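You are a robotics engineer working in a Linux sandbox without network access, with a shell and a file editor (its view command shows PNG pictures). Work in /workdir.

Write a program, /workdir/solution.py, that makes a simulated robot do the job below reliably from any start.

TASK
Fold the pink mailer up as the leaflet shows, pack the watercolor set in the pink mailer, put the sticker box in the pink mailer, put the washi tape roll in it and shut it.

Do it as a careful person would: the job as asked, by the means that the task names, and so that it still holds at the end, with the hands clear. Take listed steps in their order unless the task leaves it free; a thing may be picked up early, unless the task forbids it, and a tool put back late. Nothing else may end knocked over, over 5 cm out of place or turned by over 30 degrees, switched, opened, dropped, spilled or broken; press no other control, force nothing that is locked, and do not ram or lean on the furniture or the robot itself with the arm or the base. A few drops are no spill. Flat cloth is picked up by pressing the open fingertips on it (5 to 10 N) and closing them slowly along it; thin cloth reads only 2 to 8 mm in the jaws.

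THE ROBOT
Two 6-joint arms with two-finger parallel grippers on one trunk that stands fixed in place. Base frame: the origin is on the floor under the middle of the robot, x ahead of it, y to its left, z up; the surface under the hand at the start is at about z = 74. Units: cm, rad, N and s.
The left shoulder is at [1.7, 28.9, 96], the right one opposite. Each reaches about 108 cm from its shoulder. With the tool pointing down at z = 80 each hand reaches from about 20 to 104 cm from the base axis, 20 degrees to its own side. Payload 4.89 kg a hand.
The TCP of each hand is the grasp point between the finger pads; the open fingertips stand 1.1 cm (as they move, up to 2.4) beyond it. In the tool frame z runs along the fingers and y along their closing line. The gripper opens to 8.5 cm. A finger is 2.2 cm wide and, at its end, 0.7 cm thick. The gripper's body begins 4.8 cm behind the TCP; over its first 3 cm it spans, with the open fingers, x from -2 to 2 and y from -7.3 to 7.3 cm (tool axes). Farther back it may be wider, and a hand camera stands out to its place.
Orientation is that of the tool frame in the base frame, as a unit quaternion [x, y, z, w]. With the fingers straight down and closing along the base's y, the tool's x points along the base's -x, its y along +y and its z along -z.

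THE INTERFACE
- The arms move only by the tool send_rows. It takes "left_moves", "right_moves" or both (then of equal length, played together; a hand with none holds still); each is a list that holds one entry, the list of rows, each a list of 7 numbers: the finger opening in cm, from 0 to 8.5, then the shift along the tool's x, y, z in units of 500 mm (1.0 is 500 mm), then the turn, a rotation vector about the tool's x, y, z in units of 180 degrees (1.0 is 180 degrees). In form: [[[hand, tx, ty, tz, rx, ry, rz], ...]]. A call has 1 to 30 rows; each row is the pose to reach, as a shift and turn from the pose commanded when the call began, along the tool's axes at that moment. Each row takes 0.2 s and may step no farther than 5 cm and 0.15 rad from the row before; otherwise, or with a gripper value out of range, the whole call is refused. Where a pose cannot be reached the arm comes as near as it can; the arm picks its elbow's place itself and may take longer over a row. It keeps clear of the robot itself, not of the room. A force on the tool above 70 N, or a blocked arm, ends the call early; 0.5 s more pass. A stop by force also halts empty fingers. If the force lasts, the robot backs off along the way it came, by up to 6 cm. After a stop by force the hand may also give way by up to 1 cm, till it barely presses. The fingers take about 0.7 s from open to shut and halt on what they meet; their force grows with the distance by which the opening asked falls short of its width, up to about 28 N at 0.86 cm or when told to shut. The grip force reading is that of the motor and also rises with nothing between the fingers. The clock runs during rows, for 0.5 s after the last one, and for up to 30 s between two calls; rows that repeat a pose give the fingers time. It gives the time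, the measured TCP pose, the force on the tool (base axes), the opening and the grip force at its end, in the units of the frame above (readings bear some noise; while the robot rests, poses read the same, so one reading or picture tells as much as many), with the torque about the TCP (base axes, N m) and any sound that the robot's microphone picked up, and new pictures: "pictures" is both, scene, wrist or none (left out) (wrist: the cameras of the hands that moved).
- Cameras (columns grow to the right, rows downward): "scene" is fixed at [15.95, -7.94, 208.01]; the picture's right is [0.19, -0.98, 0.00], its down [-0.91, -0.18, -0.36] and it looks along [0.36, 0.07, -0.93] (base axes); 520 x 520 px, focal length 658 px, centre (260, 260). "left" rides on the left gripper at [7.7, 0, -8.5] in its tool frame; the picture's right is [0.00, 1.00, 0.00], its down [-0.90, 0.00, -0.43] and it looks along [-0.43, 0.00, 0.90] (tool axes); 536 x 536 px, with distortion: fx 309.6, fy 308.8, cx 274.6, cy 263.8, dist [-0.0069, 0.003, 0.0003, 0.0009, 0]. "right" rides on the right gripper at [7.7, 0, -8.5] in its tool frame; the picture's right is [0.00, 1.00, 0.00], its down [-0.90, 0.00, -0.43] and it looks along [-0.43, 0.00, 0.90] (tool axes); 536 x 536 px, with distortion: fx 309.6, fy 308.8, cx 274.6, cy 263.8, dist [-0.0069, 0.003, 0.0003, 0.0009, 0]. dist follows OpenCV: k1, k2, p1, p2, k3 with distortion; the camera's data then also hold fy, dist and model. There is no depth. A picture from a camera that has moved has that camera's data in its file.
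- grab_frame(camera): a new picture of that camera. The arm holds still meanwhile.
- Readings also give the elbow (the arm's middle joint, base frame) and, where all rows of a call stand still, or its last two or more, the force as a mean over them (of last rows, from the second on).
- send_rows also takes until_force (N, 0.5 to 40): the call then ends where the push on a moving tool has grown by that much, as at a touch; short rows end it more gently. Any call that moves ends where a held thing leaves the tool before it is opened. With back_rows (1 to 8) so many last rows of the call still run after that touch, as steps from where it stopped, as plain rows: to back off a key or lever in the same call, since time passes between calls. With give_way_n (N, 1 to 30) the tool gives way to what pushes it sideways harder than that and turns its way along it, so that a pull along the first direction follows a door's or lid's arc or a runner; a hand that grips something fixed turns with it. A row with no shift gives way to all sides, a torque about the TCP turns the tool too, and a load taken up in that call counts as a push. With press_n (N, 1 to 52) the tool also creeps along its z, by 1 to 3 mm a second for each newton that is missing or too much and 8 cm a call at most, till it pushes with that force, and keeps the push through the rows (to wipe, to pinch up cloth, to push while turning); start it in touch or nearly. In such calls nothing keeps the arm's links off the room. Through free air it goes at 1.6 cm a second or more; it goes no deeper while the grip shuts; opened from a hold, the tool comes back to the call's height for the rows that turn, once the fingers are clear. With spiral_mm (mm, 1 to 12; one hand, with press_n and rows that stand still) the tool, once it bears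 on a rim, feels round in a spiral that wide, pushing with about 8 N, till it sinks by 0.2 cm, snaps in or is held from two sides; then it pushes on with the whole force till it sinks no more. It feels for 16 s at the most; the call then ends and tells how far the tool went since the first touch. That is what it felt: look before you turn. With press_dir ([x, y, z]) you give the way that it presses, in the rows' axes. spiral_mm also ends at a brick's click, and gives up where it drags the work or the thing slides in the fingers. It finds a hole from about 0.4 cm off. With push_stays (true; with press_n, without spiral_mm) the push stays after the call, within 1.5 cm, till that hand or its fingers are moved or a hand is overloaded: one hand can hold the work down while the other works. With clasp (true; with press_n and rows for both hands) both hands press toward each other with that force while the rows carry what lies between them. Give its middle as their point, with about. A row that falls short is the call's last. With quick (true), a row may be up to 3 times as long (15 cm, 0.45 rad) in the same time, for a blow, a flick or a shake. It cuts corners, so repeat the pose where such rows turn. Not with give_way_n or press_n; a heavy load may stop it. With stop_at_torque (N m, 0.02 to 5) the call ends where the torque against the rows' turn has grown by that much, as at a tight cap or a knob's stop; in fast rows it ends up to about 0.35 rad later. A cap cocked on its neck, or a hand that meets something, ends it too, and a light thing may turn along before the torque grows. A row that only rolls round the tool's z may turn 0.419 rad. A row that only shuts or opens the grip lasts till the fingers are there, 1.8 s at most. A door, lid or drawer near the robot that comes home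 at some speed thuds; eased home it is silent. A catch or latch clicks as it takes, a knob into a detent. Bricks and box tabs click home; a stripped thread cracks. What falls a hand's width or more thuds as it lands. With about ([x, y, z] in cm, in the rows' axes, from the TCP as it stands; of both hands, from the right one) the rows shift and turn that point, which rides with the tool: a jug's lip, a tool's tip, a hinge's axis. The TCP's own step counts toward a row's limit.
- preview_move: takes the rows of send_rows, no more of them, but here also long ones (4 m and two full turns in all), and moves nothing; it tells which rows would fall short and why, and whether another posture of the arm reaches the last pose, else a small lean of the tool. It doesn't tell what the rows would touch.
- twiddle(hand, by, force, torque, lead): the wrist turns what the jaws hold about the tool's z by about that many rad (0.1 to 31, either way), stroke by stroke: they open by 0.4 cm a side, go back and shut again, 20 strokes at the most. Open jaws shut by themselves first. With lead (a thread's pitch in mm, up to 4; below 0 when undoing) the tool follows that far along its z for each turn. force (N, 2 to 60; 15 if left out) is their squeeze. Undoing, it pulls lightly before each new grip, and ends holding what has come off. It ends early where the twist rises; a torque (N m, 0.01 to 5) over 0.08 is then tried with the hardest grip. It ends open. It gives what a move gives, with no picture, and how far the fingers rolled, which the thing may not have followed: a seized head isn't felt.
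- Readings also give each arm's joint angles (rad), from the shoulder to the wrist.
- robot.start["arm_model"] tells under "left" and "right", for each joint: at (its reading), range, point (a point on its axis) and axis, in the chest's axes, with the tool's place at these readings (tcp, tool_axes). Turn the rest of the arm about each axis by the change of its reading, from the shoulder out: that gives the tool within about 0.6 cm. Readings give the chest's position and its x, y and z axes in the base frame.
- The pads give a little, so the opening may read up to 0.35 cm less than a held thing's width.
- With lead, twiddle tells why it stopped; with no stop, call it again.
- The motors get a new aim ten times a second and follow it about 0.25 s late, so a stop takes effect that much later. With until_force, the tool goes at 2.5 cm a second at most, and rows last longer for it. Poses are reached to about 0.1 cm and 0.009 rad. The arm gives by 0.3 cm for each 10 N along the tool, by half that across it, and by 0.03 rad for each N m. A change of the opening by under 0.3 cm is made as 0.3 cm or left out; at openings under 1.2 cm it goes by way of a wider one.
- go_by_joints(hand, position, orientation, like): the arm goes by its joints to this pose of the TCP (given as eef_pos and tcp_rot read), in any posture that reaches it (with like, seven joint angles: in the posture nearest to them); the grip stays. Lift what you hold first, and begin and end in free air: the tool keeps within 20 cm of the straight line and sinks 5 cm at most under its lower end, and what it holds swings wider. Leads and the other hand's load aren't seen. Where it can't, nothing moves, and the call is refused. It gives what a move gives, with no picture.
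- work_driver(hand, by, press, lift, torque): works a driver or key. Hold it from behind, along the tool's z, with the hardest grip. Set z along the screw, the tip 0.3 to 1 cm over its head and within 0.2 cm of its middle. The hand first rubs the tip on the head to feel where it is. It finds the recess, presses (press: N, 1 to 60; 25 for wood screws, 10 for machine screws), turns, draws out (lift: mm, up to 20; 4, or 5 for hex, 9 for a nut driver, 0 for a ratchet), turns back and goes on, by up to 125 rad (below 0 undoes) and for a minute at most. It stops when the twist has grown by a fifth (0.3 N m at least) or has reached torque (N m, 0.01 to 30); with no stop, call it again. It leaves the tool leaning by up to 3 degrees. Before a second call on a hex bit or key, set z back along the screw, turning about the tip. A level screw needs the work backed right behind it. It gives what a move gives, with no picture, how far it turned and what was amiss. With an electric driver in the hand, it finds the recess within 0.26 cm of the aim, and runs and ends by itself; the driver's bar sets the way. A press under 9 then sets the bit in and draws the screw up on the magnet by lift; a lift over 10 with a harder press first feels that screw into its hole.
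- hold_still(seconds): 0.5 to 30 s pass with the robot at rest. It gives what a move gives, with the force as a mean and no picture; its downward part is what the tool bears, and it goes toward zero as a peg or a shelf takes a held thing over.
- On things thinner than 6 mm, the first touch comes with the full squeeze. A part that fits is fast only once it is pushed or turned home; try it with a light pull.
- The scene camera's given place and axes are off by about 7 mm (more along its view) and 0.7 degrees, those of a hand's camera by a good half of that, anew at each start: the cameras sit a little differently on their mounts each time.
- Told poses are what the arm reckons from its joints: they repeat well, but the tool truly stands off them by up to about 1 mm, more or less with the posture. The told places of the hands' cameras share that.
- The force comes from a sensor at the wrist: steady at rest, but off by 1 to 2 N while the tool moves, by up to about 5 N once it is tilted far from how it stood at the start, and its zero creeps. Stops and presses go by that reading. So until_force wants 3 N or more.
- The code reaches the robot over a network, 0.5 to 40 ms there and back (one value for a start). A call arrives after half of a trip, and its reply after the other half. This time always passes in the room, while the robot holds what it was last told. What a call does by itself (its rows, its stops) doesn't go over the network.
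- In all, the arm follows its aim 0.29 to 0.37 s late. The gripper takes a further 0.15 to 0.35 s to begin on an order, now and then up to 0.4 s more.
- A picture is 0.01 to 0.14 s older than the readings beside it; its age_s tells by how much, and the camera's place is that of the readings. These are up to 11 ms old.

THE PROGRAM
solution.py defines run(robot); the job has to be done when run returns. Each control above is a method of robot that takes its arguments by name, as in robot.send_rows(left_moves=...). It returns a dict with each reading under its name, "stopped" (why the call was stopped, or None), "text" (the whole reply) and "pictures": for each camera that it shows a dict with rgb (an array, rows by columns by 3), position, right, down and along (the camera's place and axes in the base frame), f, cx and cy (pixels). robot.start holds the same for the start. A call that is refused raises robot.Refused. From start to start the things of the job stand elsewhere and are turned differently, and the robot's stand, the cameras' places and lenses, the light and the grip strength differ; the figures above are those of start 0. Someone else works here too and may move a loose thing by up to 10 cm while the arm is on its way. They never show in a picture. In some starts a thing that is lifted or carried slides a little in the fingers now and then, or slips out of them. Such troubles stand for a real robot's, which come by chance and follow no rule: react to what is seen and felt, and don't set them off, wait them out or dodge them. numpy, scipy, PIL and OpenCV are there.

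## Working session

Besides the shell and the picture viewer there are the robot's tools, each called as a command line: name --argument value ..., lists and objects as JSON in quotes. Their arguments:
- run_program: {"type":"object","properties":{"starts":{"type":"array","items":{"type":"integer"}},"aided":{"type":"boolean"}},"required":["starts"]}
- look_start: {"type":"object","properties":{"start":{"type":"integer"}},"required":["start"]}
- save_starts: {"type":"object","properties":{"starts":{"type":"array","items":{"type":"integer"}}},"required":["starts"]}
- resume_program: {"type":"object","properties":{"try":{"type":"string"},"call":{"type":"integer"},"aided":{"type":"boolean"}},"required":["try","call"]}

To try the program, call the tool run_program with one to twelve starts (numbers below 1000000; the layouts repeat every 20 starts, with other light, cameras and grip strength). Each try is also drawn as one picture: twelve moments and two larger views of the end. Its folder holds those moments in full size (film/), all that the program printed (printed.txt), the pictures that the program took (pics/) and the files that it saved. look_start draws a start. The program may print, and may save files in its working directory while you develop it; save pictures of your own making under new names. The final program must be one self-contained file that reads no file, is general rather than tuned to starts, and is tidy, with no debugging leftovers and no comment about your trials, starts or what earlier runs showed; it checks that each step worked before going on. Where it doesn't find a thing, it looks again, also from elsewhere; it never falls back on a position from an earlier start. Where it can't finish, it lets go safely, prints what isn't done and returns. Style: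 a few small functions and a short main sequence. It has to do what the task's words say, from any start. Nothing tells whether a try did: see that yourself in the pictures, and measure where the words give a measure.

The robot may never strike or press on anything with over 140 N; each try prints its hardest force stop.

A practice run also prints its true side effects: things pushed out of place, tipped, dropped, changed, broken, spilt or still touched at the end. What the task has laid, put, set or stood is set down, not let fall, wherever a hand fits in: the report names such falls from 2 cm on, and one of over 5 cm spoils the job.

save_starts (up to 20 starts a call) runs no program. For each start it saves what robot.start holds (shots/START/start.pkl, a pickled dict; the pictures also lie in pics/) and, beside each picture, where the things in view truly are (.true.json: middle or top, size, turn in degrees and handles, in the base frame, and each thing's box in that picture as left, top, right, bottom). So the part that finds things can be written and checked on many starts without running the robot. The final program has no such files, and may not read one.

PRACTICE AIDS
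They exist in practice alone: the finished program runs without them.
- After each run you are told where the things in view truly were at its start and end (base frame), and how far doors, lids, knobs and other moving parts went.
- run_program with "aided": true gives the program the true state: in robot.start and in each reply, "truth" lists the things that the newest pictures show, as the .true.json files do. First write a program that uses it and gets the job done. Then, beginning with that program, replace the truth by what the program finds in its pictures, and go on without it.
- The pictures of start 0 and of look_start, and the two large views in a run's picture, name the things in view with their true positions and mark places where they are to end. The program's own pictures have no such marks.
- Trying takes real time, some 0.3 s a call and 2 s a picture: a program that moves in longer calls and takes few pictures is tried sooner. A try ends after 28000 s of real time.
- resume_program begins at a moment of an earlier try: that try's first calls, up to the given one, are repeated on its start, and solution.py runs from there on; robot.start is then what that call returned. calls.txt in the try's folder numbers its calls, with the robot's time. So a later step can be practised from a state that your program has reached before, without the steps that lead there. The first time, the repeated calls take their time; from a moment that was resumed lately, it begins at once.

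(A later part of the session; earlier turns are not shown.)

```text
truly, parts that move: pink mailer left lid wing turns from 90 (shut) to 0 (open) degrees: 0 at the start, 0 to 0 on the way, -0 at the end; pink mailer right front ear turns from 90 (shut) to 0 (open) degrees: -0 at the start, -27.9 to 161.4 on the way, 93.1 at the end; pink mailer left back ear turns from 90 (shut) to 0 (open) degrees: 0 at the start, -22.6 to 157.9 on the way, 89.5 at the end; pink mailer front wall turns from 90 (shut) to 0 (open) degrees: 0 at the start, -0.5 to 146.7 on the way, 87.6 at the end; pink mailer tuck flap turns from 90 (shut) to 0 (open) degrees: -0 at the start, -0 to 1.1 on the way, 1 at the end; pink mailer lid turns from 90 (shut) to 0 (open) degrees: -0 at the start, -36.9 to 7.6 on the way, -17.2 at the end; pink mailer back wall turns from 90 (shut) to 0 (open) degrees: -0 at the start, -0.6 to 144.6 on the way, 91.3 at the end; pink mailer right outer wall turns from 90 (shut) to 0 (open) degrees: -0 at the start, -0.1 to 0.1 on the way, 0 at the end
 16 survey edge 39.67 (-0.03 0.06 0.0) (-0.00 0.00 0.5) (0.01 0.05 0.7) (0.13 0.01 0.0)
    goal y 0 []
   heard thud, thud call 133 lock_side<fold
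trouble: the tabs do not click home
Gave up, as the mailer is not clearly seen. Not done: folding the mailer up, packing the watercolor set, packing the sticker box, packing the washi tape roll, shutting the mailer
final lid=-17 tf=1 lwt=70 liw=109 llw=-0 rfe=93 row=0 rwt=-0 riw=-0 rlw=0
end t399 calls 160 real 2225 22:31

start 103: the program ran to its end; ended at 807 s after 375 calls; force stops 0; side effects: none; picture: runs/048_start103/film.png
truly, at the start (base frame, cm): pink mailer middle [59.8, 6.1, 74.1], turned -14.0 degrees; watercolor set middle [44.7, 28.9, 74.8], turned 177.0 degrees; pink mailer inside top [59.9, 6.5, 74.3], turned -14.0 degrees; sticker box middle [44.8, -18.1, 74.8], turned 157.0 degrees; washi tape roll middle [62.0, -17.5, 74.8], turned -7.0 degrees; pink mailer left lid wing middle [54.4, 25.8, 74.1], turned to 0.0 degrees (shut 90.0, open 0.0); pink mailer left back ear middle [51.4, 17.4, 74.1], turned to 0.0 degrees (shut 90.0, open 0.0); pink mailer lid middle [64.2, 23.2, 74.1], turned to -0.0 degrees (shut 90.0, open 0.0); pink mailer tuck flap middle [66.3, 31.3, 74.1], turned to -0.0 degrees (shut 90.0, open 0.0); pink mailer back wall middle [62.0, 14.8, 74.1], turned to -0.0 degrees (shut 90.0, open 0.0); cup lid middle [56.2, 44.0, 75.1], turned 90.0 degrees; cup lid middle [48.0, 44.0, 75.1], turned 90.0 degrees; pink mailer left outer wall middle [48.1, 9.2, 74.1], turned to -0.0 degrees (shut 90.0, open 0.0); pink mailer left wall top middle [44.6, 10.1, 74.1], turned to -0.0 degrees (shut 90.0, open 0.0); cup lid middle [64.4, 44.0, 75.1], turned 90.0 degrees; pink mailer left inner wall middle [41.2, 10.9, 74.1], turned to -0.0 degrees (shut 90.0, open 0.0)
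truly, at the end (base frame, cm): pink mailer middle [54.2, -2.1, 74.1], turned -90.0 degrees; watercolor set middle [57.1, -2.1, 75.1], turned 90.0 degrees; pink mailer inside top [54.6, -2.1, 74.3], turned -90.0 degrees; sticker box middle [52.2, -5.7, 75.1], turned 89.0 degrees; washi tape roll middle [52.2, 1.5, 75.1], turned -5.0 degrees; pink mailer left wall top middle [54.2, 6.5, 80.7], turned to 89.7 degrees (shut 90.0, open 0.0); pink mailer right wall top middle [54.1, -10.6, 80.7], turned to 86.8 degrees (shut 90.0, open 0.0); pink mailer left outer wall middle [54.2, 6.8, 77.4], turned to 89.6 degrees (shut 90.0, open 0.0); pink mailer left lid wing middle [54.3, 5.7, 78.0], turned to 89.1 degrees (shut 90.0, open 0.0); pink mailer right outer wall middle [54.1, -10.9, 77.4], turned to 89.6 degrees (shut 90.0, open 0.0); pink mailer right lid wing middle [54.3, -9.8, 78.0], turned to 89.6 degrees (shut 90.0, open 0.0); pink mailer left inner wall middle [54.2, 6.1, 77.5], turned to 89.7 degrees (shut 90.0, open 0.0); pink mailer left front ear middle [51.0, 6.5, 77.3], turned to 89.5 degrees (shut 90.0, open 0.0); pink mailer right inner wall middle [54.1, -10.2, 77.5], turned to 92.6 degrees (shut 90.0, open 0.0); pink mailer lid middle [54.2, -2.1, 80.4], turned to 91.4 degrees (shut 90.0, open 0.0); cup lid middle [56.2, 44.0, 75.1], turned 90.0 degrees
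truly, parts that move: pink mailer left lid wing turns from 90 (shut) to 0 (open) degrees: 0 at the start, 0 to 152.9 on the way, 89.1 at the end; pink mailer left back ear turns from 90 (shut) to 0 (open) degrees: 0 at the start, -22.3 to 160.2 on the way, 89.5 at the end; pink mailer lid turns from 90 (shut) to 0 (open) degrees: -0 at the start, -38 to 91.5 on the way, 91.4 at the end; pink mailer tuck flap turns from 90 (shut) to 0 (open) degrees: -0 at the start, -0 to 121.9 on the way, 88.1 at the end; pink mailer back wall turns from 90 (shut) to 0 (open) degrees: -0 at the start, -0.6 to 144.5 on the way, 90.9 at the end; pink mailer left outer wall turns from 90 (shut) to 0 (open) degrees: -0 at the start, -0 to 90.4 on the way, 89.6 at the end; pink mailer left wall top turns from 90 (shut) to 0 (open) degrees: -0 at the start, -0 to 90.8 on the way, 89.7 at the end; pink mailer left inner wall turns from 90 (shut) to 0 (open) degrees: -0 at the start, -0 to 110.8 on the way, 89.7 at the end
 16 survey edge 39.80 (0.03 0.03 -0.5) (0.09 -0.12 0.3) (0.17 0.04 0.9) (-0.05 0.04 0.0)
    goal y -2 ['stick', 'washi']
    load stick (-0.18 -0.18 -0.1) dz 0.00 tilt 0 w 5.97 f 8
    load washi (-0.28 0.04 0.0) dz 0.10 tilt 0 w 4.35 f 19
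trouble: test drop watercolor set at 13.5
    lies water [-13.9  -0.5   0.8] yaw 11 tilt 0 show 0 call 219
    packed water [0.  2.9 1.1] yaw 0 tilt 0
    load stick (-0.21 0.04 -0.1) dz 0.00 tilt 0 w 5.97 f 8
    load stick (-0.35 -0.03 0.2) dz 0.10 tilt 0 w 5.97 f 8
    packed stick [ 0.7 -1.7  1.1] yaw 0 tilt 0
    load washi (-0.24 0.04 0.0) dz 0.00 tilt 0 w 4.35 f 19
    load washi (-0.26 0.07 -0.2) dz 0.00 tilt 0 w 4.35 f 20
    packed water [0.  3.  1.1] yaw 0 tilt 0
    packed stick [ 3.7 -1.8  1.1] yaw -1 tilt 0
    packed washi [-3.6 -1.8  1.1] yaw 85 tilt 0
final lid=91 rwt=87
end t807 calls 375 real 3990 22:31

start 105: the program ran to its end; ended at 789 s after 355 calls; force stops 0; side effects: none; picture: runs/048_start105/film.png
truly, at the start (base frame, cm): pink mailer middle [66.9, 2.8, 74.1], turned -161.0 degrees; watercolor set middle [56.9, 22.5, 74.8], turned 165.0 degrees; pink mailer inside top [67.0, 2.5, 74.3], turned -161.0 degrees; sticker box middle [56.7, -29.8, 74.8], turned 173.0 degrees; washi tape roll middle [68.6, -36.1, 74.8], turned 133.0 degrees; pink mailer front wall middle [64.0, 11.2, 74.1], turned to 0.0 degrees (shut 90.0, open 0.0); cup lid middle [58.0, 34.0, 75.1], turned 90.0 degrees; pink mailer right front ear middle [53.7, 7.6, 74.1], turned to -0.0 degrees (shut 90.0, open 0.0); cup lid middle [66.2, 34.0, 75.1], turned 90.0 degrees; pink mailer left front ear middle [74.5, 14.7, 74.1], turned to -0.0 degrees (shut 90.0, open 0.0); cup lid middle [74.4, 34.0, 75.1], turned 90.0 degrees; poaching cup middle [58.0, 42.5, 75.8], turned -90.0 degrees; pink mailer right outer wall middle [55.5, -1.1, 74.1], turned to -0.0 degrees (shut 90.0, open 0.0); poaching cup middle [66.2, 42.5, 75.8], turned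 -90.0 degrees; pink mailer left outer wall middle [78.4, 6.8, 74.1], turned to -0.0 degrees (shut 90.0, open 0.0); pink mailer right wall top middle [52.1, -2.2, 74.1], turned to -0.0 degrees (shut 90.0, open 0.0)
truly, at the end (base frame, cm): pink mailer middle [57.6, 0.2, 74.1], turned -90.0 degrees; watercolor set middle [60.5, 0.0, 75.1], turned -90.0 degrees; pink mailer inside top [58.0, 0.2, 74.3], turned -90.0 degrees; pink mailer left wall top middle [57.6, 8.7, 80.7], turned to 88.9 degrees (shut 90.0, open 0.0); pink mailer right wall top middle [57.6, -8.3, 80.7], turned to 86.4 degrees (shut 90.0, open 0.0); cup lid middle [58.0, 34.0, 75.1], turned 90.0 degrees; pink mailer left outer wall middle [57.6, 9.0, 77.4], turned to 89.6 degrees (shut 90.0, open 0.0); pink mailer right outer wall middle [57.6, -8.7, 77.4], turned to 89.6 degrees (shut 90.0, open 0.0); pink mailer left lid wing middle [57.7, 7.9, 78.0], turned to 90.2 degrees (shut 90.0, open 0.0); pink mailer right lid wing middle [57.7, -7.5, 78.0], turned to 91.5 degrees (shut 90.0, open 0.0); cup lid middle [66.2, 34.0, 75.1], turned 90.0 degrees; pink mailer left inner wall middle [57.6, 8.3, 77.5], turned to 90.5 degrees (shut 90.0, open 0.0); pink mailer right inner wall middle [57.6, -8.0, 77.5], turned to 93.0 degrees (shut 90.0, open 0.0); pink mailer left front ear middle [54.4, 8.7, 77.3], turned to 89.5 degrees (shut 90.0, open 0.0); pink mailer right front ear middle [54.4, -8.3, 77.3], turned to 89.5 degrees (shut 90.0, open 0.0); poaching cup middle [58.0, 42.5, 75.8], turned -90.0 degrees
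truly, parts that move: pink mailer front wall turns from 90 (shut) to 0 (open) degrees: 0 at the start, -0.6 to 145.7 on the way, 89.4 at the end; pink mailer right front ear turns from 90 (shut) to 0 (open) degrees: -0 at the start, -25.6 to 160.8 on the way, 89.5 at the end; pink mailer left front ear turns from 90 (shut) to 0 (open) degrees: -0 at the start, -25.6 to 162.1 on the way, 89.5 at the end; pink mailer right outer wall turns from 90 (shut) to 0 (open) degrees: -0 at the start, -0.3 to 90.4 on the way, 89.6 at the end; pink mailer left outer wall turns from 90 (shut) to 0 (open) degrees: -0 at the start, -0 to 90.5 on the way, 89.6 at the end; pink mailer right wall top turns from 90 (shut) to 0 (open) degrees: -0 at the start, -0 to 99 on the way, 86.4 at the end; pink mailer right lid wing turns from 90 (shut) to 0 (open) degrees: 0 at the start, 0 to 158.4 on the way, 91.5 at the end; pink mailer tuck flap turns from 90 (shut) to 0 (open) degrees: -0 at the start, -0 to 121.4 on the way, 88.2 at the end
 16 survey edge 49.80 (0.04 -0.00 -0.2) (0.21 0.07 0.4) (0.12 -0.00 -0.3) (-0.02 -0.01 0.0)
    goal y 0 ['water']
trouble: test drop watercolor set at 9.5
    lies water [-17.6  -2.4   0.9] yaw 12 tilt 180 show 0 call 199
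    load water (-0.20 0.04 0.2) dz 0.05 tilt 180 w 7.21 f 18
    load water (-0.26 0.02 -0.8) dz 0.05 tilt 180 w 7.21 f 18
    packed water [0.2 2.9 1.1] yaw 0 tilt 180
    packed stick [ 0.7 -1.9  1.1] yaw 0 tilt 0
    packed water [0.2 2.9 1.1] yaw 0 tilt 180
    packed stick [ 3.8 -1.9  1.1] yaw -2 tilt 0
    packed washi [-3.5 -1.8  1.1] yaw 43 tilt 0
final lid=91 rwt=86
end t789 calls 355 real 3597 22:31

start 109: the program ran to its end; ended at 795 s after 343 calls; force stops 0; side effects: none; picture: runs/048_start109/film.png
truly, at the start (base frame, cm): pink mailer middle [68.9, -8.2, 74.1], turned -105.0 degrees; watercolor set middle [70.6, 19.9, 74.8], turned -17.0 degrees; pink mailer inside top [69.3, -8.3, 74.3], turned -105.0 degrees; sticker box middle [75.4, -45.4, 74.8], turned -168.0 degrees; washi tape roll middle [64.5, -47.8, 74.8], turned -145.0 degrees; pink mailer right inner wall middle [63.9, -26.8, 74.1], turned to 0.0 degrees (shut 90.0, open 0.0); pink mailer left front ear middle [63.3, 4.7, 74.1], turned to -0.0 degrees (shut 90.0, open 0.0); pink mailer right wall top middle [64.9, -23.4, 74.1], turned to 0.0 degrees (shut 90.0, open 0.0); pink mailer front wall middle [60.3, -5.9, 74.1], turned to 0.0 degrees (shut 90.0, open 0.0); pink mailer left outer wall middle [72.0, 3.5, 74.1], turned to -0.0 degrees (shut 90.0, open 0.0); pink mailer left wall top middle [72.9, 7.0, 74.1], turned to 0.0 degrees (shut 90.0, open 0.0); pink mailer right outer wall middle [65.8, -19.9, 74.1], turned to -0.0 degrees (shut 90.0, open 0.0); pink mailer left inner wall middle [73.8, 10.4, 74.1], turned to 0.0 degrees (shut 90.0, open 0.0); cup lid middle [58.0, 29.0, 75.1], turned 90.0 degrees; pink mailer right front ear middle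 [57.6, -16.6, 74.1], turned to -0.0 degrees (shut 90.0, open 0.0); cup lid middle [66.2, 29.0, 75.1], turned 90.0 degrees
truly, at the end (base frame, cm): watercolor set middle [59.4, -10.3, 75.1], turned 89.0 degrees; sticker box middle [55.2, -10.0, 76.0], turned -90.0 degrees; pink mailer left wall top middle [58.3, 2.2, 80.7], turned to 87.3 degrees (shut 90.0, open 0.0); pink mailer right wall top middle [58.4, -14.8, 80.7], turned to 88.4 degrees (shut 90.0, open 0.0); pink mailer left lid wing middle [58.2, 1.4, 79.2], turned to 89.7 degrees (shut 90.0, open 0.0); pink mailer right lid wing middle [58.2, -14.0, 79.2], turned to 90.0 degrees (shut 90.0, open 0.0); cup lid middle [58.0, 29.0, 75.1], turned 90.0 degrees; pink mailer left outer wall middle [58.3, 2.6, 77.4], turned to 89.6 degrees (shut 90.0, open 0.0); pink mailer right outer wall middle [58.4, -15.1, 77.4], turned to 89.6 degrees (shut 90.0, open 0.0); cup lid middle [66.2, 29.0, 75.1], turned 90.0 degrees; pink mailer lid middle [58.6, -6.3, 81.6], turned to 80.5 degrees (shut 90.0, open 0.0); cup lid middle [74.4, 29.0, 75.1], turned 90.0 degrees; poaching cup middle [66.2, 37.5, 75.8], turned -90.0 degrees; pink mailer tuck flap middle [53.1, -6.3, 79.6], turned to 97.4 degrees (shut 90.0, open 0.0); pink mailer back wall middle [64.0, -6.2, 77.4], turned to 89.6 degrees (shut 90.0, open 0.0); pink mailer front wall middle [52.7, -6.3, 77.4], turned to 89.9 degrees (shut 90.0, open 0.0)
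truly, parts that move: pink mailer right inner wall turns from 90 (shut) to 0 (open) degrees: 0 at the start, 0 to 108 on the way, 90.9 at the end; pink mailer left front ear turns from 90 (shut) to 0 (open) degrees: -0 at the start, -27.2 to 160.7 on the way, 89.5 at the end; pink mailer right wall top turns from 90 (shut) to 0 (open) degrees: 0 at the start, 0 to 99 on the way, 88.4 at the end; pink mailer front wall turns from 90 (shut) to 0 (open) degrees: 0 at the start, -0.7 to 146.2 on the way, 89.9 at the end; pink mailer left outer wall turns from 90 (shut) to 0 (open) degrees: -0 at the start, -0 to 90.5 on the way, 89.6 at the end; pink mailer left wall top turns from 90 (shut) to 0 (open) degrees: 0 at the start, 0 to 88.5 on the way, 87.3 at the end; pink mailer right outer wall turns from 90 (shut) to 0 (open) degrees: -0 at the start, -0.3 to 90.4 on the way, 89.6 at the end; pink mailer left inner wall turns from 90 (shut) to 0 (open) degrees: 0 at the start, 0 to 111.2 on the way, 92 at the end
 16 survey edge 49.76 (0.04 -0.06 0.0) (0.09 -0.13 0.3) (0.06 0.02 0.2) (0.08 -0.02 0.0)
    goal y -6 []
trouble: test drop watercolor set at 6.5
    lies water [0.8 0.9 1.1] yaw -4 tilt 180 show 34 call 177
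    packed water [0.8 0.9 1.1] yaw -4 tilt 180
    packed stick [ 0.8 -3.1  2.1] yaw -1 tilt 30
    packed water [4.1 1.1 1.1] yaw -2 tilt 180
    packed stick [ 3.8 -3.   2. ] yaw -2 tilt 28
    packed washi [-3.6 -1.8  1.1] yaw -56 tilt 0
trouble: the lid does not go down
trouble: the lid does not go down
trouble: the lid does not go down
Gave up, as a fold does not stay. Not done: shutting the mailer
final lid=80 tf=97
end t794 calls 343 real 3985 22:31

start 112: the program ran to its end; ended at 882 s after 395 calls; force stops 0; side effects: fm paints was dropped, not set down; fm tape was dropped, not set down; watercolor set was let fall 8 cm into its place; washi tape roll was let fall 6 cm into its place; picture: runs/048_start112/film.png
truly, at the start (base frame, cm): pink mailer middle [68.5, -5.0, 74.1], turned 5.0 degrees; watercolor set middle [72.7, 34.7, 74.8], turned 57.0 degrees; pink mailer inside top [68.5, -4.6, 74.3], turned 5.0 degrees; sticker box middle [73.7, -25.3, 74.8], turned -167.0 degrees; washi tape roll middle [58.9, -32.1, 74.8], turned -127.0 degrees; pink mailer left lid wing middle [56.9, 11.7, 74.1], turned to 0.0 degrees (shut 90.0, open 0.0); pink mailer tuck flap middle [66.3, 20.9, 74.1], turned to -0.0 degrees (shut 90.0, open 0.0); pink mailer left back ear middle [56.8, 2.8, 74.1], turned to 0.0 degrees (shut 90.0, open 0.0); pink mailer lid middle [67.0, 12.5, 74.1], turned to -0.0 degrees (shut 90.0, open 0.0); pink mailer back wall middle [67.7, 3.8, 74.1], turned to -0.0 degrees (shut 90.0, open 0.0); pink mailer left front ear middle [58.3, -14.7, 74.1], turned to -0.0 degrees (shut 90.0, open 0.0); pink mailer left outer wall middle [56.4, -6.1, 74.1], turned to -0.0 degrees (shut 90.0, open 0.0); pink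 mailer left wall top middle [52.9, -6.4, 74.1], turned to -0.0 degrees (shut 90.0, open 0.0); pink mailer left inner wall middle [49.4, -6.7, 74.1], turned to -0.0 degrees (shut 90.0, open 0.0); pink mailer right lid wing middle [77.1, 13.4, 74.1], turned to 0.0 degrees (shut 90.0, open 0.0); pink mailer front wall middle [69.3, -13.9, 74.1], turned to 0.0 degrees (shut 90.0, open 0.0)
truly, at the end (base frame, cm): pink mailer middle [58.6, 3.4, 74.1], turned -92.0 degrees; watercolor set middle [60.8, 7.5, 75.1], turned 86.0 degrees; pink mailer inside top [59.0, 3.4, 74.3], turned -92.0 degrees; sticker box middle [55.6, 3.7, 75.1], turned -92.0 degrees; washi tape roll middle [56.6, -2.0, 75.1], turned -140.0 degrees; pink mailer left wall top middle [58.9, 11.9, 80.7], turned to 89.2 degrees (shut 90.0, open 0.0); pink mailer right wall top middle [58.3, -5.1, 80.7], turned to 87.6 degrees (shut 90.0, open 0.0); pink mailer left lid wing middle [58.7, 11.2, 79.2], turned to 88.9 degrees (shut 90.0, open 0.0); pink mailer right lid wing middle [58.1, -4.3, 79.2], turned to 88.9 degrees (shut 90.0, open 0.0); pink mailer left outer wall middle [58.9, 12.3, 77.4], turned to 89.6 degrees (shut 90.0, open 0.0); pink mailer right outer wall middle [58.3, -5.4, 77.4], turned to 89.6 degrees (shut 90.0, open 0.0); pink mailer left inner wall middle [58.9, 11.5, 77.5], turned to 90.2 degrees (shut 90.0, open 0.0); pink mailer right inner wall middle [58.3, -4.7, 77.5], turned to 91.8 degrees (shut 90.0, open 0.0); pink mailer right front ear middle [55.2, -5.0, 77.3], turned to 89.5 degrees (shut 90.0, open 0.0); pink mailer lid middle [58.8, 3.4, 81.6], turned to 79.6 degrees (shut 90.0, open 0.0); pink mailer tuck flap middle [53.4, 3.6, 79.7], turned to 98.4 degrees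 (shut 90.0, open 0.0)
truly, parts that move: pink mailer left lid wing turns from 90 (shut) to 0 (open) degrees: 0 at the start, 0 to 155.8 on the way, 88.9 at the end; pink mailer tuck flap turns from 90 (shut) to 0 (open) degrees: -0 at the start, -0 to 122.1 on the way, 98.4 at the end; pink mailer left back ear turns from 90 (shut) to 0 (open) degrees: 0 at the start, -21.9 to 157 on the way, 89.5 at the end; pink mailer lid turns from 90 (shut) to 0 (open) degrees: -0 at the start, -38.9 to 81.2 on the way, 79.6 at the end; pink mailer back wall turns from 90 (shut) to 0 (open) degrees: -0 at the start, -0.6 to 144.3 on the way, 90.4 at the end; pink mailer left front ear turns from 90 (shut) to 0 (open) degrees: -0 at the start, -27.9 to 160.9 on the way, 89.5 at the end; pink mailer left outer wall turns from 90 (shut) to 0 (open) degrees: -0 at the start, -0 to 90.5 on the way, 89.6 at the end; pink mailer left wall top turns from 90 (shut) to 0 (open) degrees: -0 at the start, -0 to 90.3 on the way, 89.2 at the end
 16 survey edge 49.70 (-0.03 -0.10 -0.1) (-0.05 -0.14 -0.8) (-0.04 -0.06 0.4) (0.04 0.00 0.0)
    goal y 4 []
trouble: test drop watercolor set at 3.5
    lies water [-3.5  1.6  1.1] yaw -3 tilt 0 show 21 call 178
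    packed water [-3.5  1.6  1.1] yaw -3 tilt 0
    load stick (-0.20 0.01 0.6) dz 0.00 tilt 0 w 5.96 f 10
    packed stick [ 0.6 -2.8  2. ] yaw 0 tilt 27
trouble: the sticker box is still in the way
trouble: the sticker box is still in the way
trouble: the sticker box is still in the way
    load washi (-0.29 0.02 0.0) dz 0.00 tilt 0 w 4.35 f 17
trouble: the way into the mailer is not as it was seen
    packed water [-4.2  2.   1.1] yaw -2 tilt 0
    packed stick [-0.1 -2.8  1.9] yaw -1 tilt 23
    packed washi [ 5.4 -1.5  1.1] yaw -45 tilt 0
trouble: the lid does not go down
trouble: the lid does not go down
trouble: the lid does not go down
Gave up, as a fold does not stay. Not done: shutting the mailer
final lid=80 tf=98
end t882 calls 395 real 4152 22:31

start 119: the program ran to its end; ended at 640 s after 280 calls; force stops 0; side effects: fm paints was dropped, not set down; watercolor set was let fall 7 cm into its place; picture: runs/048_start119/film.png
truly, at the start (base frame, cm): pink mailer middle [49.4, -9.3, 74.1], turned -88.0 degrees; watercolor set middle [46.8, 24.5, 74.8], turned -11.0 degrees; pink mailer inside top [49.8, -9.2, 74.3], turned -88.0 degrees; sticker box middle [50.3, -38.3, 74.8], turned -24.0 degrees; washi tape roll middle [67.7, -37.2, 74.8], turned -51.0 degrees; pink mailer left lid wing middle [66.8, 1.3, 74.1], turned to 0.0 degrees (shut 90.0, open 0.0); pink mailer left back ear middle [57.9, 2.0, 74.1], turned to 0.0 degrees (shut 90.0, open 0.0); pink mailer lid middle [67.1, -8.8, 74.1], turned to -0.0 degrees (shut 90.0, open 0.0); pink mailer left wall top middle [49.0, 6.4, 74.1], turned to 0.0 degrees (shut 90.0, open 0.0); pink mailer left outer wall middle [49.1, 2.8, 74.1], turned to -0.0 degrees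 (shut 90.0, open 0.0); pink mailer back wall middle [58.3, -9.0, 74.1], turned to -0.0 degrees (shut 90.0, open 0.0); pink mailer left inner wall middle [48.9, 10.0, 74.1], turned to 0.0 degrees (shut 90.0, open 0.0); pink mailer tuck flap middle [75.4, -8.5, 74.1], turned to -0.0 degrees (shut 90.0, open 0.0); pink mailer right inner wall middle [49.9, -28.5, 74.1], turned to 0.0 degrees (shut 90.0, open 0.0); pink mailer right lid wing middle [67.3, -18.9, 74.1], turned to 0.0 degrees (shut 90.0, open 0.0); pink mailer left front ear middle [40.4, 1.5, 74.1], turned to -0.0 degrees (shut 90.0, open 0.0)
truly, at the end (base frame, cm): watercolor set middle [56.4, -5.5, 75.1], turned -90.0 degrees; pink mailer left wall top middle [54.5, 2.3, 80.7], turned to 87.1 degrees (shut 90.0, open 0.0); pink mailer right wall top middle [54.1, -14.7, 80.7], turned to 88.5 degrees (shut 90.0, open 0.0); pink mailer right outer wall middle [54.1, -15.1, 77.4], turned to 89.6 degrees (shut 90.0, open 0.0); pink mailer right lid wing middle [54.2, -13.9, 78.0], turned to 90.7 degrees (shut 90.0, open 0.0); pink mailer left inner wall middle [54.5, 1.9, 77.5], turned to 92.3 degrees (shut 90.0, open 0.0); cup lid middle [56.2, 34.0, 75.1], turned 90.0 degrees; cup lid middle [48.0, 34.0, 75.1], turned 90.0 degrees; cup lid middle [64.4, 34.0, 75.1], turned 90.0 degrees; pink mailer lid middle [54.3, -6.2, 80.4], turned to 91.4 degrees (shut 90.0, open 0.0); pink mailer front wall middle [48.6, -6.1, 77.4], turned to 89.4 degrees (shut 90.0, open 0.0); pink mailer tuck flap middle [48.9, -6.1, 77.3], turned to 88.2 degrees (shut 90.0, open 0.0); pink mailer back wall middle [59.9, -6.4, 77.4], turned to 91.0 degrees (shut 90.0, open 0.0); poaching cup middle [56.2, 42.5, 75.8], turned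 -90.0 degrees; cup lid middle [72.6, 34.0, 75.1], turned 90.0 degrees; poaching cup middle [48.0, 42.5, 75.8], turned -90.0 degrees
truly, parts that move: pink mailer left lid wing turns from 90 (shut) to 0 (open) degrees: 0 at the start, 0 to 156.9 on the way, 90.7 at the end; pink mailer left back ear turns from 90 (shut) to 0 (open) degrees: 0 at the start, -23.2 to 160.3 on the way, 89.5 at the end; pink mailer lid turns from 90 (shut) to 0 (open) degrees: -0 at the start, -38.4 to 91.5 on the way, 91.4 at the end; pink mailer left wall top turns from 90 (shut) to 0 (open) degrees: 0 at the start, 0 to 88.4 on the way, 87.1 at the end; pink mailer left outer wall turns from 90 (shut) to 0 (open) degrees: -0 at the start, -0 to 90.4 on the way, 89.6 at the end; pink mailer back wall turns from 90 (shut) to 0 (open) degrees: -0 at the start, -0.5 to 144.8 on the way, 91 at the end; pink mailer left inner wall turns from 90 (shut) to 0 (open) degrees: 0 at the start, 0 to 110.1 on the way, 92.3 at the end; pink mailer tuck flap turns from 90 (shut) to 0 (open) degrees: -0 at the start, -0 to 122.2 on the way, 88.2 at the end
 16 survey edge 39.66 (-0.02 0.06 -0.4) (0.08 -0.00 -0.1) (0.08 0.02 0.1) (0.03 -0.00 0.0)
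    goal y -6 []
trouble: test drop watercolor set at 1
    lies water [-0.9  2.1  1.1] yaw 2 tilt 0 show 21 call 171
    packed water [-0.9  2.1  1.1] yaw 2 tilt 0
    load stick (-0.12 -0.23 0.3) dz 0.00 tilt 0 w 5.96 f 14
    load stick (-0.29 -0.02 0.5) dz 0.00 tilt 0 w 5.96 f 14
    packed stick [ 0.7 -2.6  1.9] yaw 1 tilt 24
    load washi (-0.20 0.06 -0.4) dz 0.00 tilt 0 w 4.36 f 25
    packed water [-0.6  2.3  1.1] yaw 1 tilt 0
    packed stick [ 3.6 -2.6  1.1] yaw -1 tilt 0
    packed washi [-3.6 -2.4  1.9] yaw 27 tilt 24
final lid=91
end t640 calls 280 real 3170 22:32

start 48: the program ran to its end; ended at 771 s after 339 calls; force stops 0; side effects: none; picture: runs/048_start48/film.png
truly, at the start (base frame, cm): pink mailer middle [74.4, 0.1, 74.1], turned -109.0 degrees; watercolor set middle [72.7, 34.5, 74.8], turned 46.0 degrees; pink mailer inside top [74.8, 0.0, 74.3], turned -109.0 degrees; sticker box middle [89.7, -25.7, 74.8], turned 166.0 degrees; washi tape roll middle [77.1, -23.9, 74.8], turned 180.0 degrees; pink mailer left front ear middle [69.7, 13.4, 74.1], turned to -0.0 degrees (shut 90.0, open 0.0); pink mailer front wall middle [66.1, 3.0, 74.1], turned to 0.0 degrees (shut 90.0, open 0.0); pink mailer right inner wall middle [68.3, -18.0, 74.1], turned to 0.0 degrees (shut 90.0, open 0.0); pink mailer right wall top middle [69.4, -14.7, 74.1], turned to 0.0 degrees (shut 90.0, open 0.0); pink mailer right outer wall middle [70.5, -11.3, 74.1], turned to -0.0 degrees (shut 90.0, open 0.0); pink mailer left outer wall middle [78.3, 11.6, 74.1], turned to -0.0 degrees (shut 90.0, open 0.0); pink mailer right front ear middle [62.6, -7.4, 74.1], turned to -0.0 degrees (shut 90.0, open 0.0); cup lid middle [63.0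, 44.0, 75.1], turned 90.0 degrees; pink mailer left wall top middle [79.5, 15.0, 74.1], turned to 0.0 degrees (shut 90.0, open 0.0); pink mailer left inner wall middle [80.6, 18.3, 74.1], turned to 0.0 degrees (shut 90.0, open 0.0); pink mailer right back ear middle [79.2, -13.1, 74.1], turned to 0.0 degrees (shut 90.0, open 0.0)
truly, at the end (base frame, cm): pink mailer middle [62.8, 0.0, 74.1], turned -91.0 degrees; watercolor set middle [65.7, -0.1, 75.1], turned 89.0 degrees; pink mailer inside top [63.2, 0.0, 74.3], turned -91.0 degrees; washi tape roll middle [60.9, 3.6, 75.1], turned 179.0 degrees; pink mailer left wall top middle [63.0, 8.6, 80.7], turned to 88.7 degrees (shut 90.0, open 0.0); pink mailer right wall top middle [62.7, -8.5, 80.7], turned to 85.7 degrees (shut 90.0, open 0.0); pink mailer left outer wall middle [63.0, 8.9, 77.4], turned to 89.6 degrees (shut 90.0, open 0.0); pink mailer right outer wall middle [62.7, -8.8, 77.4], turned to 89.6 degrees (shut 90.0, open 0.0); pink mailer left lid wing middle [63.1, 7.7, 78.0], turned to 90.7 degrees (shut 90.0, open 0.0); pink mailer right lid wing middle [62.8, -7.7, 78.0], turned to 89.7 degrees (shut 90.0, open 0.0); pink mailer left inner wall middle [63.0, 8.2, 77.5], turned to 90.7 degrees (shut 90.0, open 0.0); pink mailer right inner wall middle [62.7, -8.1, 77.5], turned to 93.7 degrees (shut 90.0, open 0.0); pink mailer left front ear middle [59.8, 8.6, 77.3], turned to 89.5 degrees (shut 90.0, open 0.0); pink mailer lid middle [62.9, 0.0, 80.4], turned to 91.5 degrees (shut 90.0, open 0.0); cup lid middle [71.2, 44.0, 75.1], turned 90.0 degrees; pink mailer front wall middle [57.1, 0.1, 77.4], turned to 89.4 degrees (shut 90.0, open 0.0)
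truly, parts that move: pink mailer left front ear turns from 90 (shut) to 0 (open) degrees: -0 at the start, -27.9 to 161.1 on the way, 89.5 at the end; pink mailer front wall turns from 90 (shut) to 0 (open) degrees: 0 at the start, -0.6 to 146.9 on the way, 89.4 at the end; pink mailer right inner wall turns from 90 (shut) to 0 (open) degrees: 0 at the start, 0 to 109.5 on the way, 93.7 at the end; pink mailer right wall top turns from 90 (shut) to 0 (open) degrees: 0 at the start, 0 to 98.9 on the way, 85.7 at the end; pink mailer right outer wall turns from 90 (shut) to 0 (open) degrees: -0 at the start, -0.1 to 90.4 on the way, 89.6 at the end; pink mailer left outer wall turns from 90 (shut) to 0 (open) degrees: -0 at the start, -0 to 90.5 on the way, 89.6 at the end; pink mailer right front ear turns from 90 (shut) to 0 (open) degrees: -0 at the start, -27.9 to 159.5 on the way, 89.5 at the end; pink mailer left wall top turns from 90 (shut) to 0 (open) degrees: 0 at the start, 0 to 89.9 on the way, 88.7 at the end
 16 survey edge 54.78 (0.10 -0.05 0.1) (0.12 -0.13 0.1) (-0.03 0.10 -0.8) (0.03 -0.11 0.0)
    goal y 0 []
    packed water [-0.1  3.   1.1] yaw 0 tilt 0
trouble: test drop sticker box at 13
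    lies stick [12.9 -0.9  0.8] yaw 3 tilt 0 show 1 call 209
    packed stick [ 0.7 -1.9  1.1] yaw 1 tilt 0
    packed water [0.  2.9 1.1] yaw 0 tilt 0
    packed stick [ 3.8 -2.   1.1] yaw 0 tilt 0
    packed washi [-3.5 -1.7  1.1] yaw -90 tilt 0
final lid=92 rwt=86 riw=94
end t771 calls 339 real 3614 22:31

start 42: the program ran to its end; ended at 797 s after 366 calls; force stops 0; side effects: none; picture: runs/048_start42/film.png
truly, at the start (base frame, cm): pink mailer middle [70.0, -3.8, 74.1], turned -70.0 degrees; watercolor set middle [76.4, 18.6, 74.8], turned 21.0 degrees; pink mailer inside top [70.3, -3.6, 74.3], turned -70.0 degrees; sticker box middle [71.3, -42.9, 74.8], turned 48.0 degrees; washi tape roll middle [62.6, -29.1, 74.8], turned 109.0 degrees; pink mailer left inner wall middle [63.5, 14.3, 74.1], turned to 0.0 degrees (shut 90.0, open 0.0); pink mailer left wall top middle [64.7, 11.0, 74.1], turned to 0.0 degrees (shut 90.0, open 0.0); pink mailer left outer wall middle [65.9, 7.6, 74.1], turned to -0.0 degrees (shut 90.0, open 0.0); pink mailer left front ear middle [58.0, 3.6, 74.1], turned to -0.0 degrees (shut 90.0, open 0.0); pink mailer left back ear middle [74.5, 9.6, 74.1], turned to 0.0 degrees (shut 90.0, open 0.0); cup lid middle [63.0, 34.0, 75.1], turned 90.0 degrees; cup lid middle [71.2, 34.0, 75.1], turned 90.0 degrees; pink mailer left lid wing middle [83.2, 11.7, 74.1], turned to 0.0 degrees (shut 90.0, open 0.0); cup lid middle [79.4, 34.0, 75.1], turned 90.0 degrees; pink mailer right inner wall middle [76.5, -21.8, 74.1], turned to 0.0 degrees (shut 90.0, open 0.0); pink mailer front wall middle [61.6, -6.8, 74.1], turned to 0.0 degrees (shut 90.0, open 0.0)
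truly, at the end (base frame, cm): pink mailer middle [63.0, -3.6, 74.1], turned -92.0 degrees; watercolor set middle [65.8, -3.8, 75.1], turned 89.0 degrees; pink mailer inside top [63.4, -3.6, 74.3], turned -92.0 degrees; pink mailer left wall top middle [63.2, 4.9, 80.7], turned to 87.0 degrees (shut 90.0, open 0.0); pink mailer right wall top middle [62.7, -12.1, 80.7], turned to 86.6 degrees (shut 90.0, open 0.0); pink mailer left outer wall middle [63.2, 5.3, 77.4], turned to 89.6 degrees (shut 90.0, open 0.0); pink mailer right outer wall middle [62.7, -12.4, 77.4], turned to 89.6 degrees (shut 90.0, open 0.0); pink mailer right lid wing middle [62.9, -11.3, 78.0], turned to 89.5 degrees (shut 90.0, open 0.0); pink mailer left lid wing middle [63.3, 4.1, 78.0], turned to 90.7 degrees (shut 90.0, open 0.0); pink mailer left inner wall middle [63.2, 4.5, 77.5], turned to 92.4 degrees (shut 90.0, open 0.0); pink mailer right inner wall middle [62.7, -11.7, 77.5], turned to 92.8 degrees (shut 90.0, open 0.0); pink mailer left front ear middle [60.1, 5.0, 77.3], turned to 89.5 degrees (shut 90.0, open 0.0); cup lid middle [63.0, 34.0, 75.1], turned 90.0 degrees; cup lid middle [71.2, 34.0, 75.1], turned 90.0 degrees; pink mailer lid middle [63.0, -3.6, 80.4], turned to 91.4 degrees (shut 90.0, open 0.0); poaching cup middle [63.0, 42.5, 75.8], turned -90.0 degrees
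truly, parts that move: pink mailer left inner wall turns from 90 (shut) to 0 (open) degrees: 0 at the start, 0 to 110.4 on the way, 92.4 at the end; pink mailer left wall top turns from 90 (shut) to 0 (open) degrees: 0 at the start, 0 to 88.2 on the way, 87 at the end; pink mailer left outer wall turns from 90 (shut) to 0 (open) degrees: -0 at the start, -0 to 90.4 on the way, 89.6 at the end; pink mailer left front ear turns from 90 (shut) to 0 (open) degrees: -0 at the start, -27.7 to 159.9 on the way, 89.5 at the end; pink mailer left back ear turns from 90 (shut) to 0 (open) degrees: 0 at the start, -22.9 to 160.2 on the way, 89.5 at the end; pink mailer left lid wing turns from 90 (shut) to 0 (open) degrees: 0 at the start, 0 to 157.3 on the way, 90.7 at the end; pink mailer right inner wall turns from 90 (shut) to 0 (open) degrees: 0 at the start, 0 to 110.6 on the way, 92.8 at the end; pink mailer front wall turns from 90 (shut) to 0 (open) degrees: 0 at the start, -0.7 to 146.4 on the way, 89.4 at the end
 16 survey edge 54.78 (0.05 0.01 -0.2) (-0.03 -0.19 -0.1) (0.12 0.09 -0.6) (0.09 0.03 0.0)
    goal y -4 ['water', 'washi']
    load water (0.15 -0.15 -0.5) dz 0.05 tilt 0 w 7.20 f 19
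    packed water [-0.1  3.   1.1] yaw 0 tilt 0
    packed stick [ 0.7 -1.8  1.1] yaw 0 tilt 0
trouble: test drop washi tape roll at 12
    lies washi [12.  -1.1  0.8] yaw 23 tilt 0 show 1 call 267
    packed water [0.2 2.8 1.1] yaw 1 tilt 0
    packed stick [ 3.6 -1.9  1.1] yaw 2 tilt 0
    packed washi [-3.6 -1.9  1.1] yaw 21 tilt 0
final lid=91 rwt=87
end t797 calls 366 real 3857 22:32

start 56: the program ran to its end; ended at 692 s after 303 calls; force stops 0; side effects: fm stickers was dropped, not set down; sticker box was let fall 8 cm into its place; picture: runs/048_start56/film.png
truly, at the start (base frame, cm): pink mailer middle [59.5, -10.8, 74.1], turned -73.0 degrees; watercolor set middle [54.8, 21.9, 74.8], turned 0.0 degrees; pink mailer inside top [59.9, -10.7, 74.3], turned -73.0 degrees; sticker box middle [62.2, -45.9, 74.8], turned 129.0 degrees; washi tape roll middle [75.6, -34.2, 74.8], turned -2.0 degrees; pink mailer left inner wall middle [53.8, 7.5, 74.1], turned to 0.0 degrees (shut 90.0, open 0.0); pink mailer left wall top middle [54.8, 4.2, 74.1], turned to 0.0 degrees (shut 90.0, open 0.0); pink mailer left outer wall middle [55.9, 0.8, 74.1], turned to -0.0 degrees (shut 90.0, open 0.0); pink mailer left back ear middle [64.6, 2.3, 74.1], turned to 0.0 degrees (shut 90.0, open 0.0); pink mailer left front ear middle [47.9, -2.9, 74.1], turned to -0.0 degrees (shut 90.0, open 0.0); pink mailer left lid wing middle [73.4, 4.1, 74.1], turned to 0.0 degrees (shut 90.0, open 0.0); pink mailer back wall middle [68.0, -8.1, 74.1], turned to -0.0 degrees (shut 90.0, open 0.0); pink mailer front wall middle [51.1, -13.4, 74.1], turned to 0.0 degrees (shut 90.0, open 0.0); cup lid middle [53.0, 34.0, 75.1], turned 90.0 degrees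; cup lid middle [61.2, 34.0, 75.1], turned 90.0 degrees; pink mailer lid middle [76.4, -5.5, 74.1], turned to -0.0 degrees (shut 90.0, open 0.0)
truly, at the end (base frame, cm): pink mailer middle [54.4, -1.0, 74.1], turned -89.0 degrees; watercolor set middle [57.3, -0.9, 75.1], turned 91.0 degrees; pink mailer inside top [54.8, -1.0, 74.3], turned -89.0 degrees; pink mailer left wall top middle [54.3, 7.5, 80.7], turned to 86.8 degrees (shut 90.0, open 0.0); pink mailer right wall top middle [54.6, -9.5, 80.7], turned to 88.0 degrees (shut 90.0, open 0.0); cup lid middle [53.0, 34.0, 75.1], turned 90.0 degrees; pink mailer left outer wall middle [54.3, 7.9, 77.4], turned to 89.6 degrees (shut 90.0, open 0.0); pink mailer left lid wing middle [54.4, 6.7, 78.0], turned to 90.6 degrees (shut 90.0, open 0.0); pink mailer right outer wall middle [54.6, -9.8, 77.4], turned to 89.6 degrees (shut 90.0, open 0.0); cup lid middle [61.2, 34.0, 75.1], turned 90.0 degrees; pink mailer left inner wall middle [54.3, 7.2, 77.5], turned to 92.5 degrees (shut 90.0, open 0.0); pink mailer right lid wing middle [54.7, -8.6, 78.0], turned to 91.5 degrees (shut 90.0, open 0.0); pink mailer right inner wall middle [54.6, -9.1, 77.5], turned to 91.3 degrees (shut 90.0, open 0.0); pink mailer right front ear middle [51.5, -9.5, 77.3], turned to 89.5 degrees (shut 90.0, open 0.0); poaching cup middle [53.0, 42.5, 75.8], turned -90.0 degrees; cup lid middle [69.4, 34.0, 75.1], turned 90.0 degrees
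truly, parts that move: pink mailer left inner wall turns from 90 (shut) to 0 (open) degrees: 0 at the start, 0 to 111 on the way, 92.5 at the end; pink mailer left wall top turns from 90 (shut) to 0 (open) degrees: 0 at the start, 0 to 88.1 on the way, 86.8 at the end; pink mailer left outer wall turns from 90 (shut) to 0 (open) degrees: -0 at the start, -0 to 90.5 on the way, 89.6 at the end; pink mailer left back ear turns from 90 (shut) to 0 (open) degrees: 0 at the start, -22.7 to 158.5 on the way, 89.5 at the end; pink mailer left front ear turns from 90 (shut) to 0 (open) degrees: -0 at the start, -27.9 to 160.9 on the way, 89.7 at the end; pink mailer left lid wing turns from 90 (shut) to 0 (open) degrees: 0 at the start, 0 to 157 on the way, 90.6 at the end; pink mailer back wall turns from 90 (shut) to 0 (open) degrees: -0 at the start, -0.5 to 144.6 on the way, 90.9 at the end; pink mailer front wall turns from 90 (shut) to 0 (open) degrees: 0 at the start, -0.5 to 147 on the way, 89.4 at the end
 16 survey edge 44.72 (0.06 0.03 0.4) (0.10 0.03 0.2) (0.20 -0.01 -1.3) (0.01 0.02 0.0)
    goal y 0 ['water']
    packed water [0.  3.  1.1] yaw 0 tilt 0
    load stick (-0.15 -0.17 -0.0) dz 0.10 tilt 0 w 5.97 f 11
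trouble: test drop sticker box at 4
    lies stick [ 4.2 -2.   1.1] yaw 0 tilt 0 show 29 call 217
    packed stick [ 4.2 -2.   1.1] yaw 0 tilt 0
    load washi (-0.27 -0.02 0.5) dz 0.20 tilt 0 w 4.29 f 16
    packed water [0.  3.  1.1] yaw 0 tilt 0
    packed stick [ 4.2 -1.9  1.1] yaw 0 tilt 0
    packed washi [-3.5 -1.7  1.1] yaw -90 tilt 0
final lid=91 lwt=87
end t692 calls 303 real 3231 22:32

start 101: the program ran to its end; ended at 811 s after 360 calls; force stops 0; side effects: fm tape was dropped, not set down; washi tape roll was let fall 6 cm into its place; picture: runs/048_start101/film.png
truly, at the start (base frame, cm): pink mailer middle [78.4, -8.5, 74.1], turned 65.0 degrees; watercolor set middle [70.2, 29.5, 74.8], turned 27.0 degrees; pink mailer inside top [78.0, -8.4, 74.3], turned 65.0 degrees; sticker box middle [57.1, -18.6, 74.8], turned 172.0 degrees; washi tape roll middle [69.0, -36.5, 74.8], turned 78.0 degrees; pink mailer tuck flap middle [54.8, 2.5, 74.1], turned to -0.0 degrees (shut 90.0, open 0.0); pink mailer right lid wing middle [66.6, 8.1, 74.1], turned to 0.0 degrees (shut 90.0, open 0.0); pink mailer lid middle [62.4, -1.1, 74.1], turned to -0.0 degrees (shut 90.0, open 0.0); cup lid middle [58.0, 39.0, 75.1], turned 90.0 degrees; pink mailer left inner wall middle [70.3, -25.9, 74.1], turned to 0.0 degrees (shut 90.0, open 0.0); pink mailer right back ear middle [75.1, 5.1, 74.1], turned to 0.0 degrees (shut 90.0, open 0.0); cup lid middle [66.2, 39.0, 75.1], turned 90.0 degrees; pink mailer left wall top middle [71.8, -22.7, 74.1], turned to 0.0 degrees (shut 90.0, open 0.0); pink mailer left back ear middle [65.8, -14.8, 74.1], turned to 0.0 degrees (shut 90.0, open 0.0); pink mailer back wall middle [70.3, -4.8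, 74.1], turned to -0.0 degrees (shut 90.0, open 0.0); pink mailer left lid wing middle [58.1, -10.2, 74.1], turned to 0.0 degrees (shut 90.0, open 0.0)
truly, at the end (base frame, cm): pink mailer middle [58.4, -0.5, 74.1], turned -94.0 degrees; watercolor set middle [61.4, -0.6, 75.1], turned 87.0 degrees; pink mailer inside top [58.8, -0.5, 74.3], turned -94.0 degrees; pink mailer left wall top middle [59.0, 8.0, 80.7], turned to 88.5 degrees (shut 90.0, open 0.0); pink mailer right wall top middle [57.9, -9.0, 80.7], turned to 87.7 degrees (shut 90.0, open 0.0); pink mailer left outer wall middle [59.0, 8.4, 77.4], turned to 89.6 degrees (shut 90.0, open 0.0); pink mailer right outer wall middle [57.9, -9.3, 77.4], turned to 89.6 degrees (shut 90.0, open 0.0); pink mailer left lid wing middle [59.1, 7.2, 78.0], turned to 89.2 degrees (shut 90.0, open 0.0); pink mailer right lid wing middle [58.1, -8.1, 78.0], turned to 90.6 degrees (shut 90.0, open 0.0); pink mailer left inner wall middle [58.9, 7.7, 77.5], turned to 90.9 degrees (shut 90.0, open 0.0); pink mailer right inner wall middle [57.9, -8.6, 77.5], turned to 91.7 degrees (shut 90.0, open 0.0); pink mailer lid middle [58.5, -0.5, 80.4], turned to 91.4 degrees (shut 90.0, open 0.0); cup lid middle [74.4, 39.0, 75.1], turned 90.0 degrees; pink mailer front wall middle [52.8, -0.1, 77.4], turned to 89.4 degrees (shut 90.0, open 0.0); pink mailer tuck flap middle [53.1, -0.1, 77.3], turned to 88.2 degrees (shut 90.0, open 0.0); pink mailer back wall middle [64.0, -0.8, 77.4], turned to 90.9 degrees (shut 90.0, open 0.0)
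truly, parts that move: pink mailer tuck flap turns from 90 (shut) to 0 (open) degrees: -0 at the start, -0 to 122.1 on the way, 88.2 at the end; pink mailer right lid wing turns from 90 (shut) to 0 (open) degrees: 0 at the start, 0 to 157 on the way, 90.6 at the end; pink mailer lid turns from 90 (shut) to 0 (open) degrees: -0 at the start, -38.7 to 91.5 on the way, 91.4 at the end; pink mailer left inner wall turns from 90 (shut) to 0 (open) degrees: 0 at the start, 0 to 110.9 on the way, 90.9 at the end; pink mailer right back ear turns from 90 (shut) to 0 (open) degrees: 0 at the start, -15.7 to 156.5 on the way, 89.5 at the end; pink mailer left wall top turns from 90 (shut) to 0 (open) degrees: 0 at the start, 0 to 89.7 on the way, 88.5 at the end; pink mailer left back ear turns from 90 (shut) to 0 (open) degrees: 0 at the start, -23.3 to 155.8 on the way, 89.5 at the end; pink mailer back wall turns from 90 (shut) to 0 (open) degrees: -0 at the start, -0.6 to 144.8 on the way, 90.9 at the end
 16 survey edge 49.65 (-0.14 -0.06 -0.1) (0.04 -0.10 -0.6) (-0.06 0.03 0.2) (-0.02 0.08 0.0)
    goal y 0 ['stick']
    packed water [0.  3.  1.1] yaw 0 tilt 0
    packed stick [ 0.7 -1.8  1.1] yaw 0 tilt 0
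trouble: the fingers met something beside the washi tape roll
trouble: test drop washi tape roll at 3
    lies washi [ 3.  -2.   2.7] yaw -10 tilt 0 show 12 call 306
    packed water [0.  3.  1.1] yaw 0 tilt 0
    packed stick [ 3.8 -1.7  1.1] yaw 1 tilt 0
    packed washi [ 3.  -2.   2.7] yaw -10 tilt 0
final lid=91
end t811 calls 360 real 3864 22:32
```

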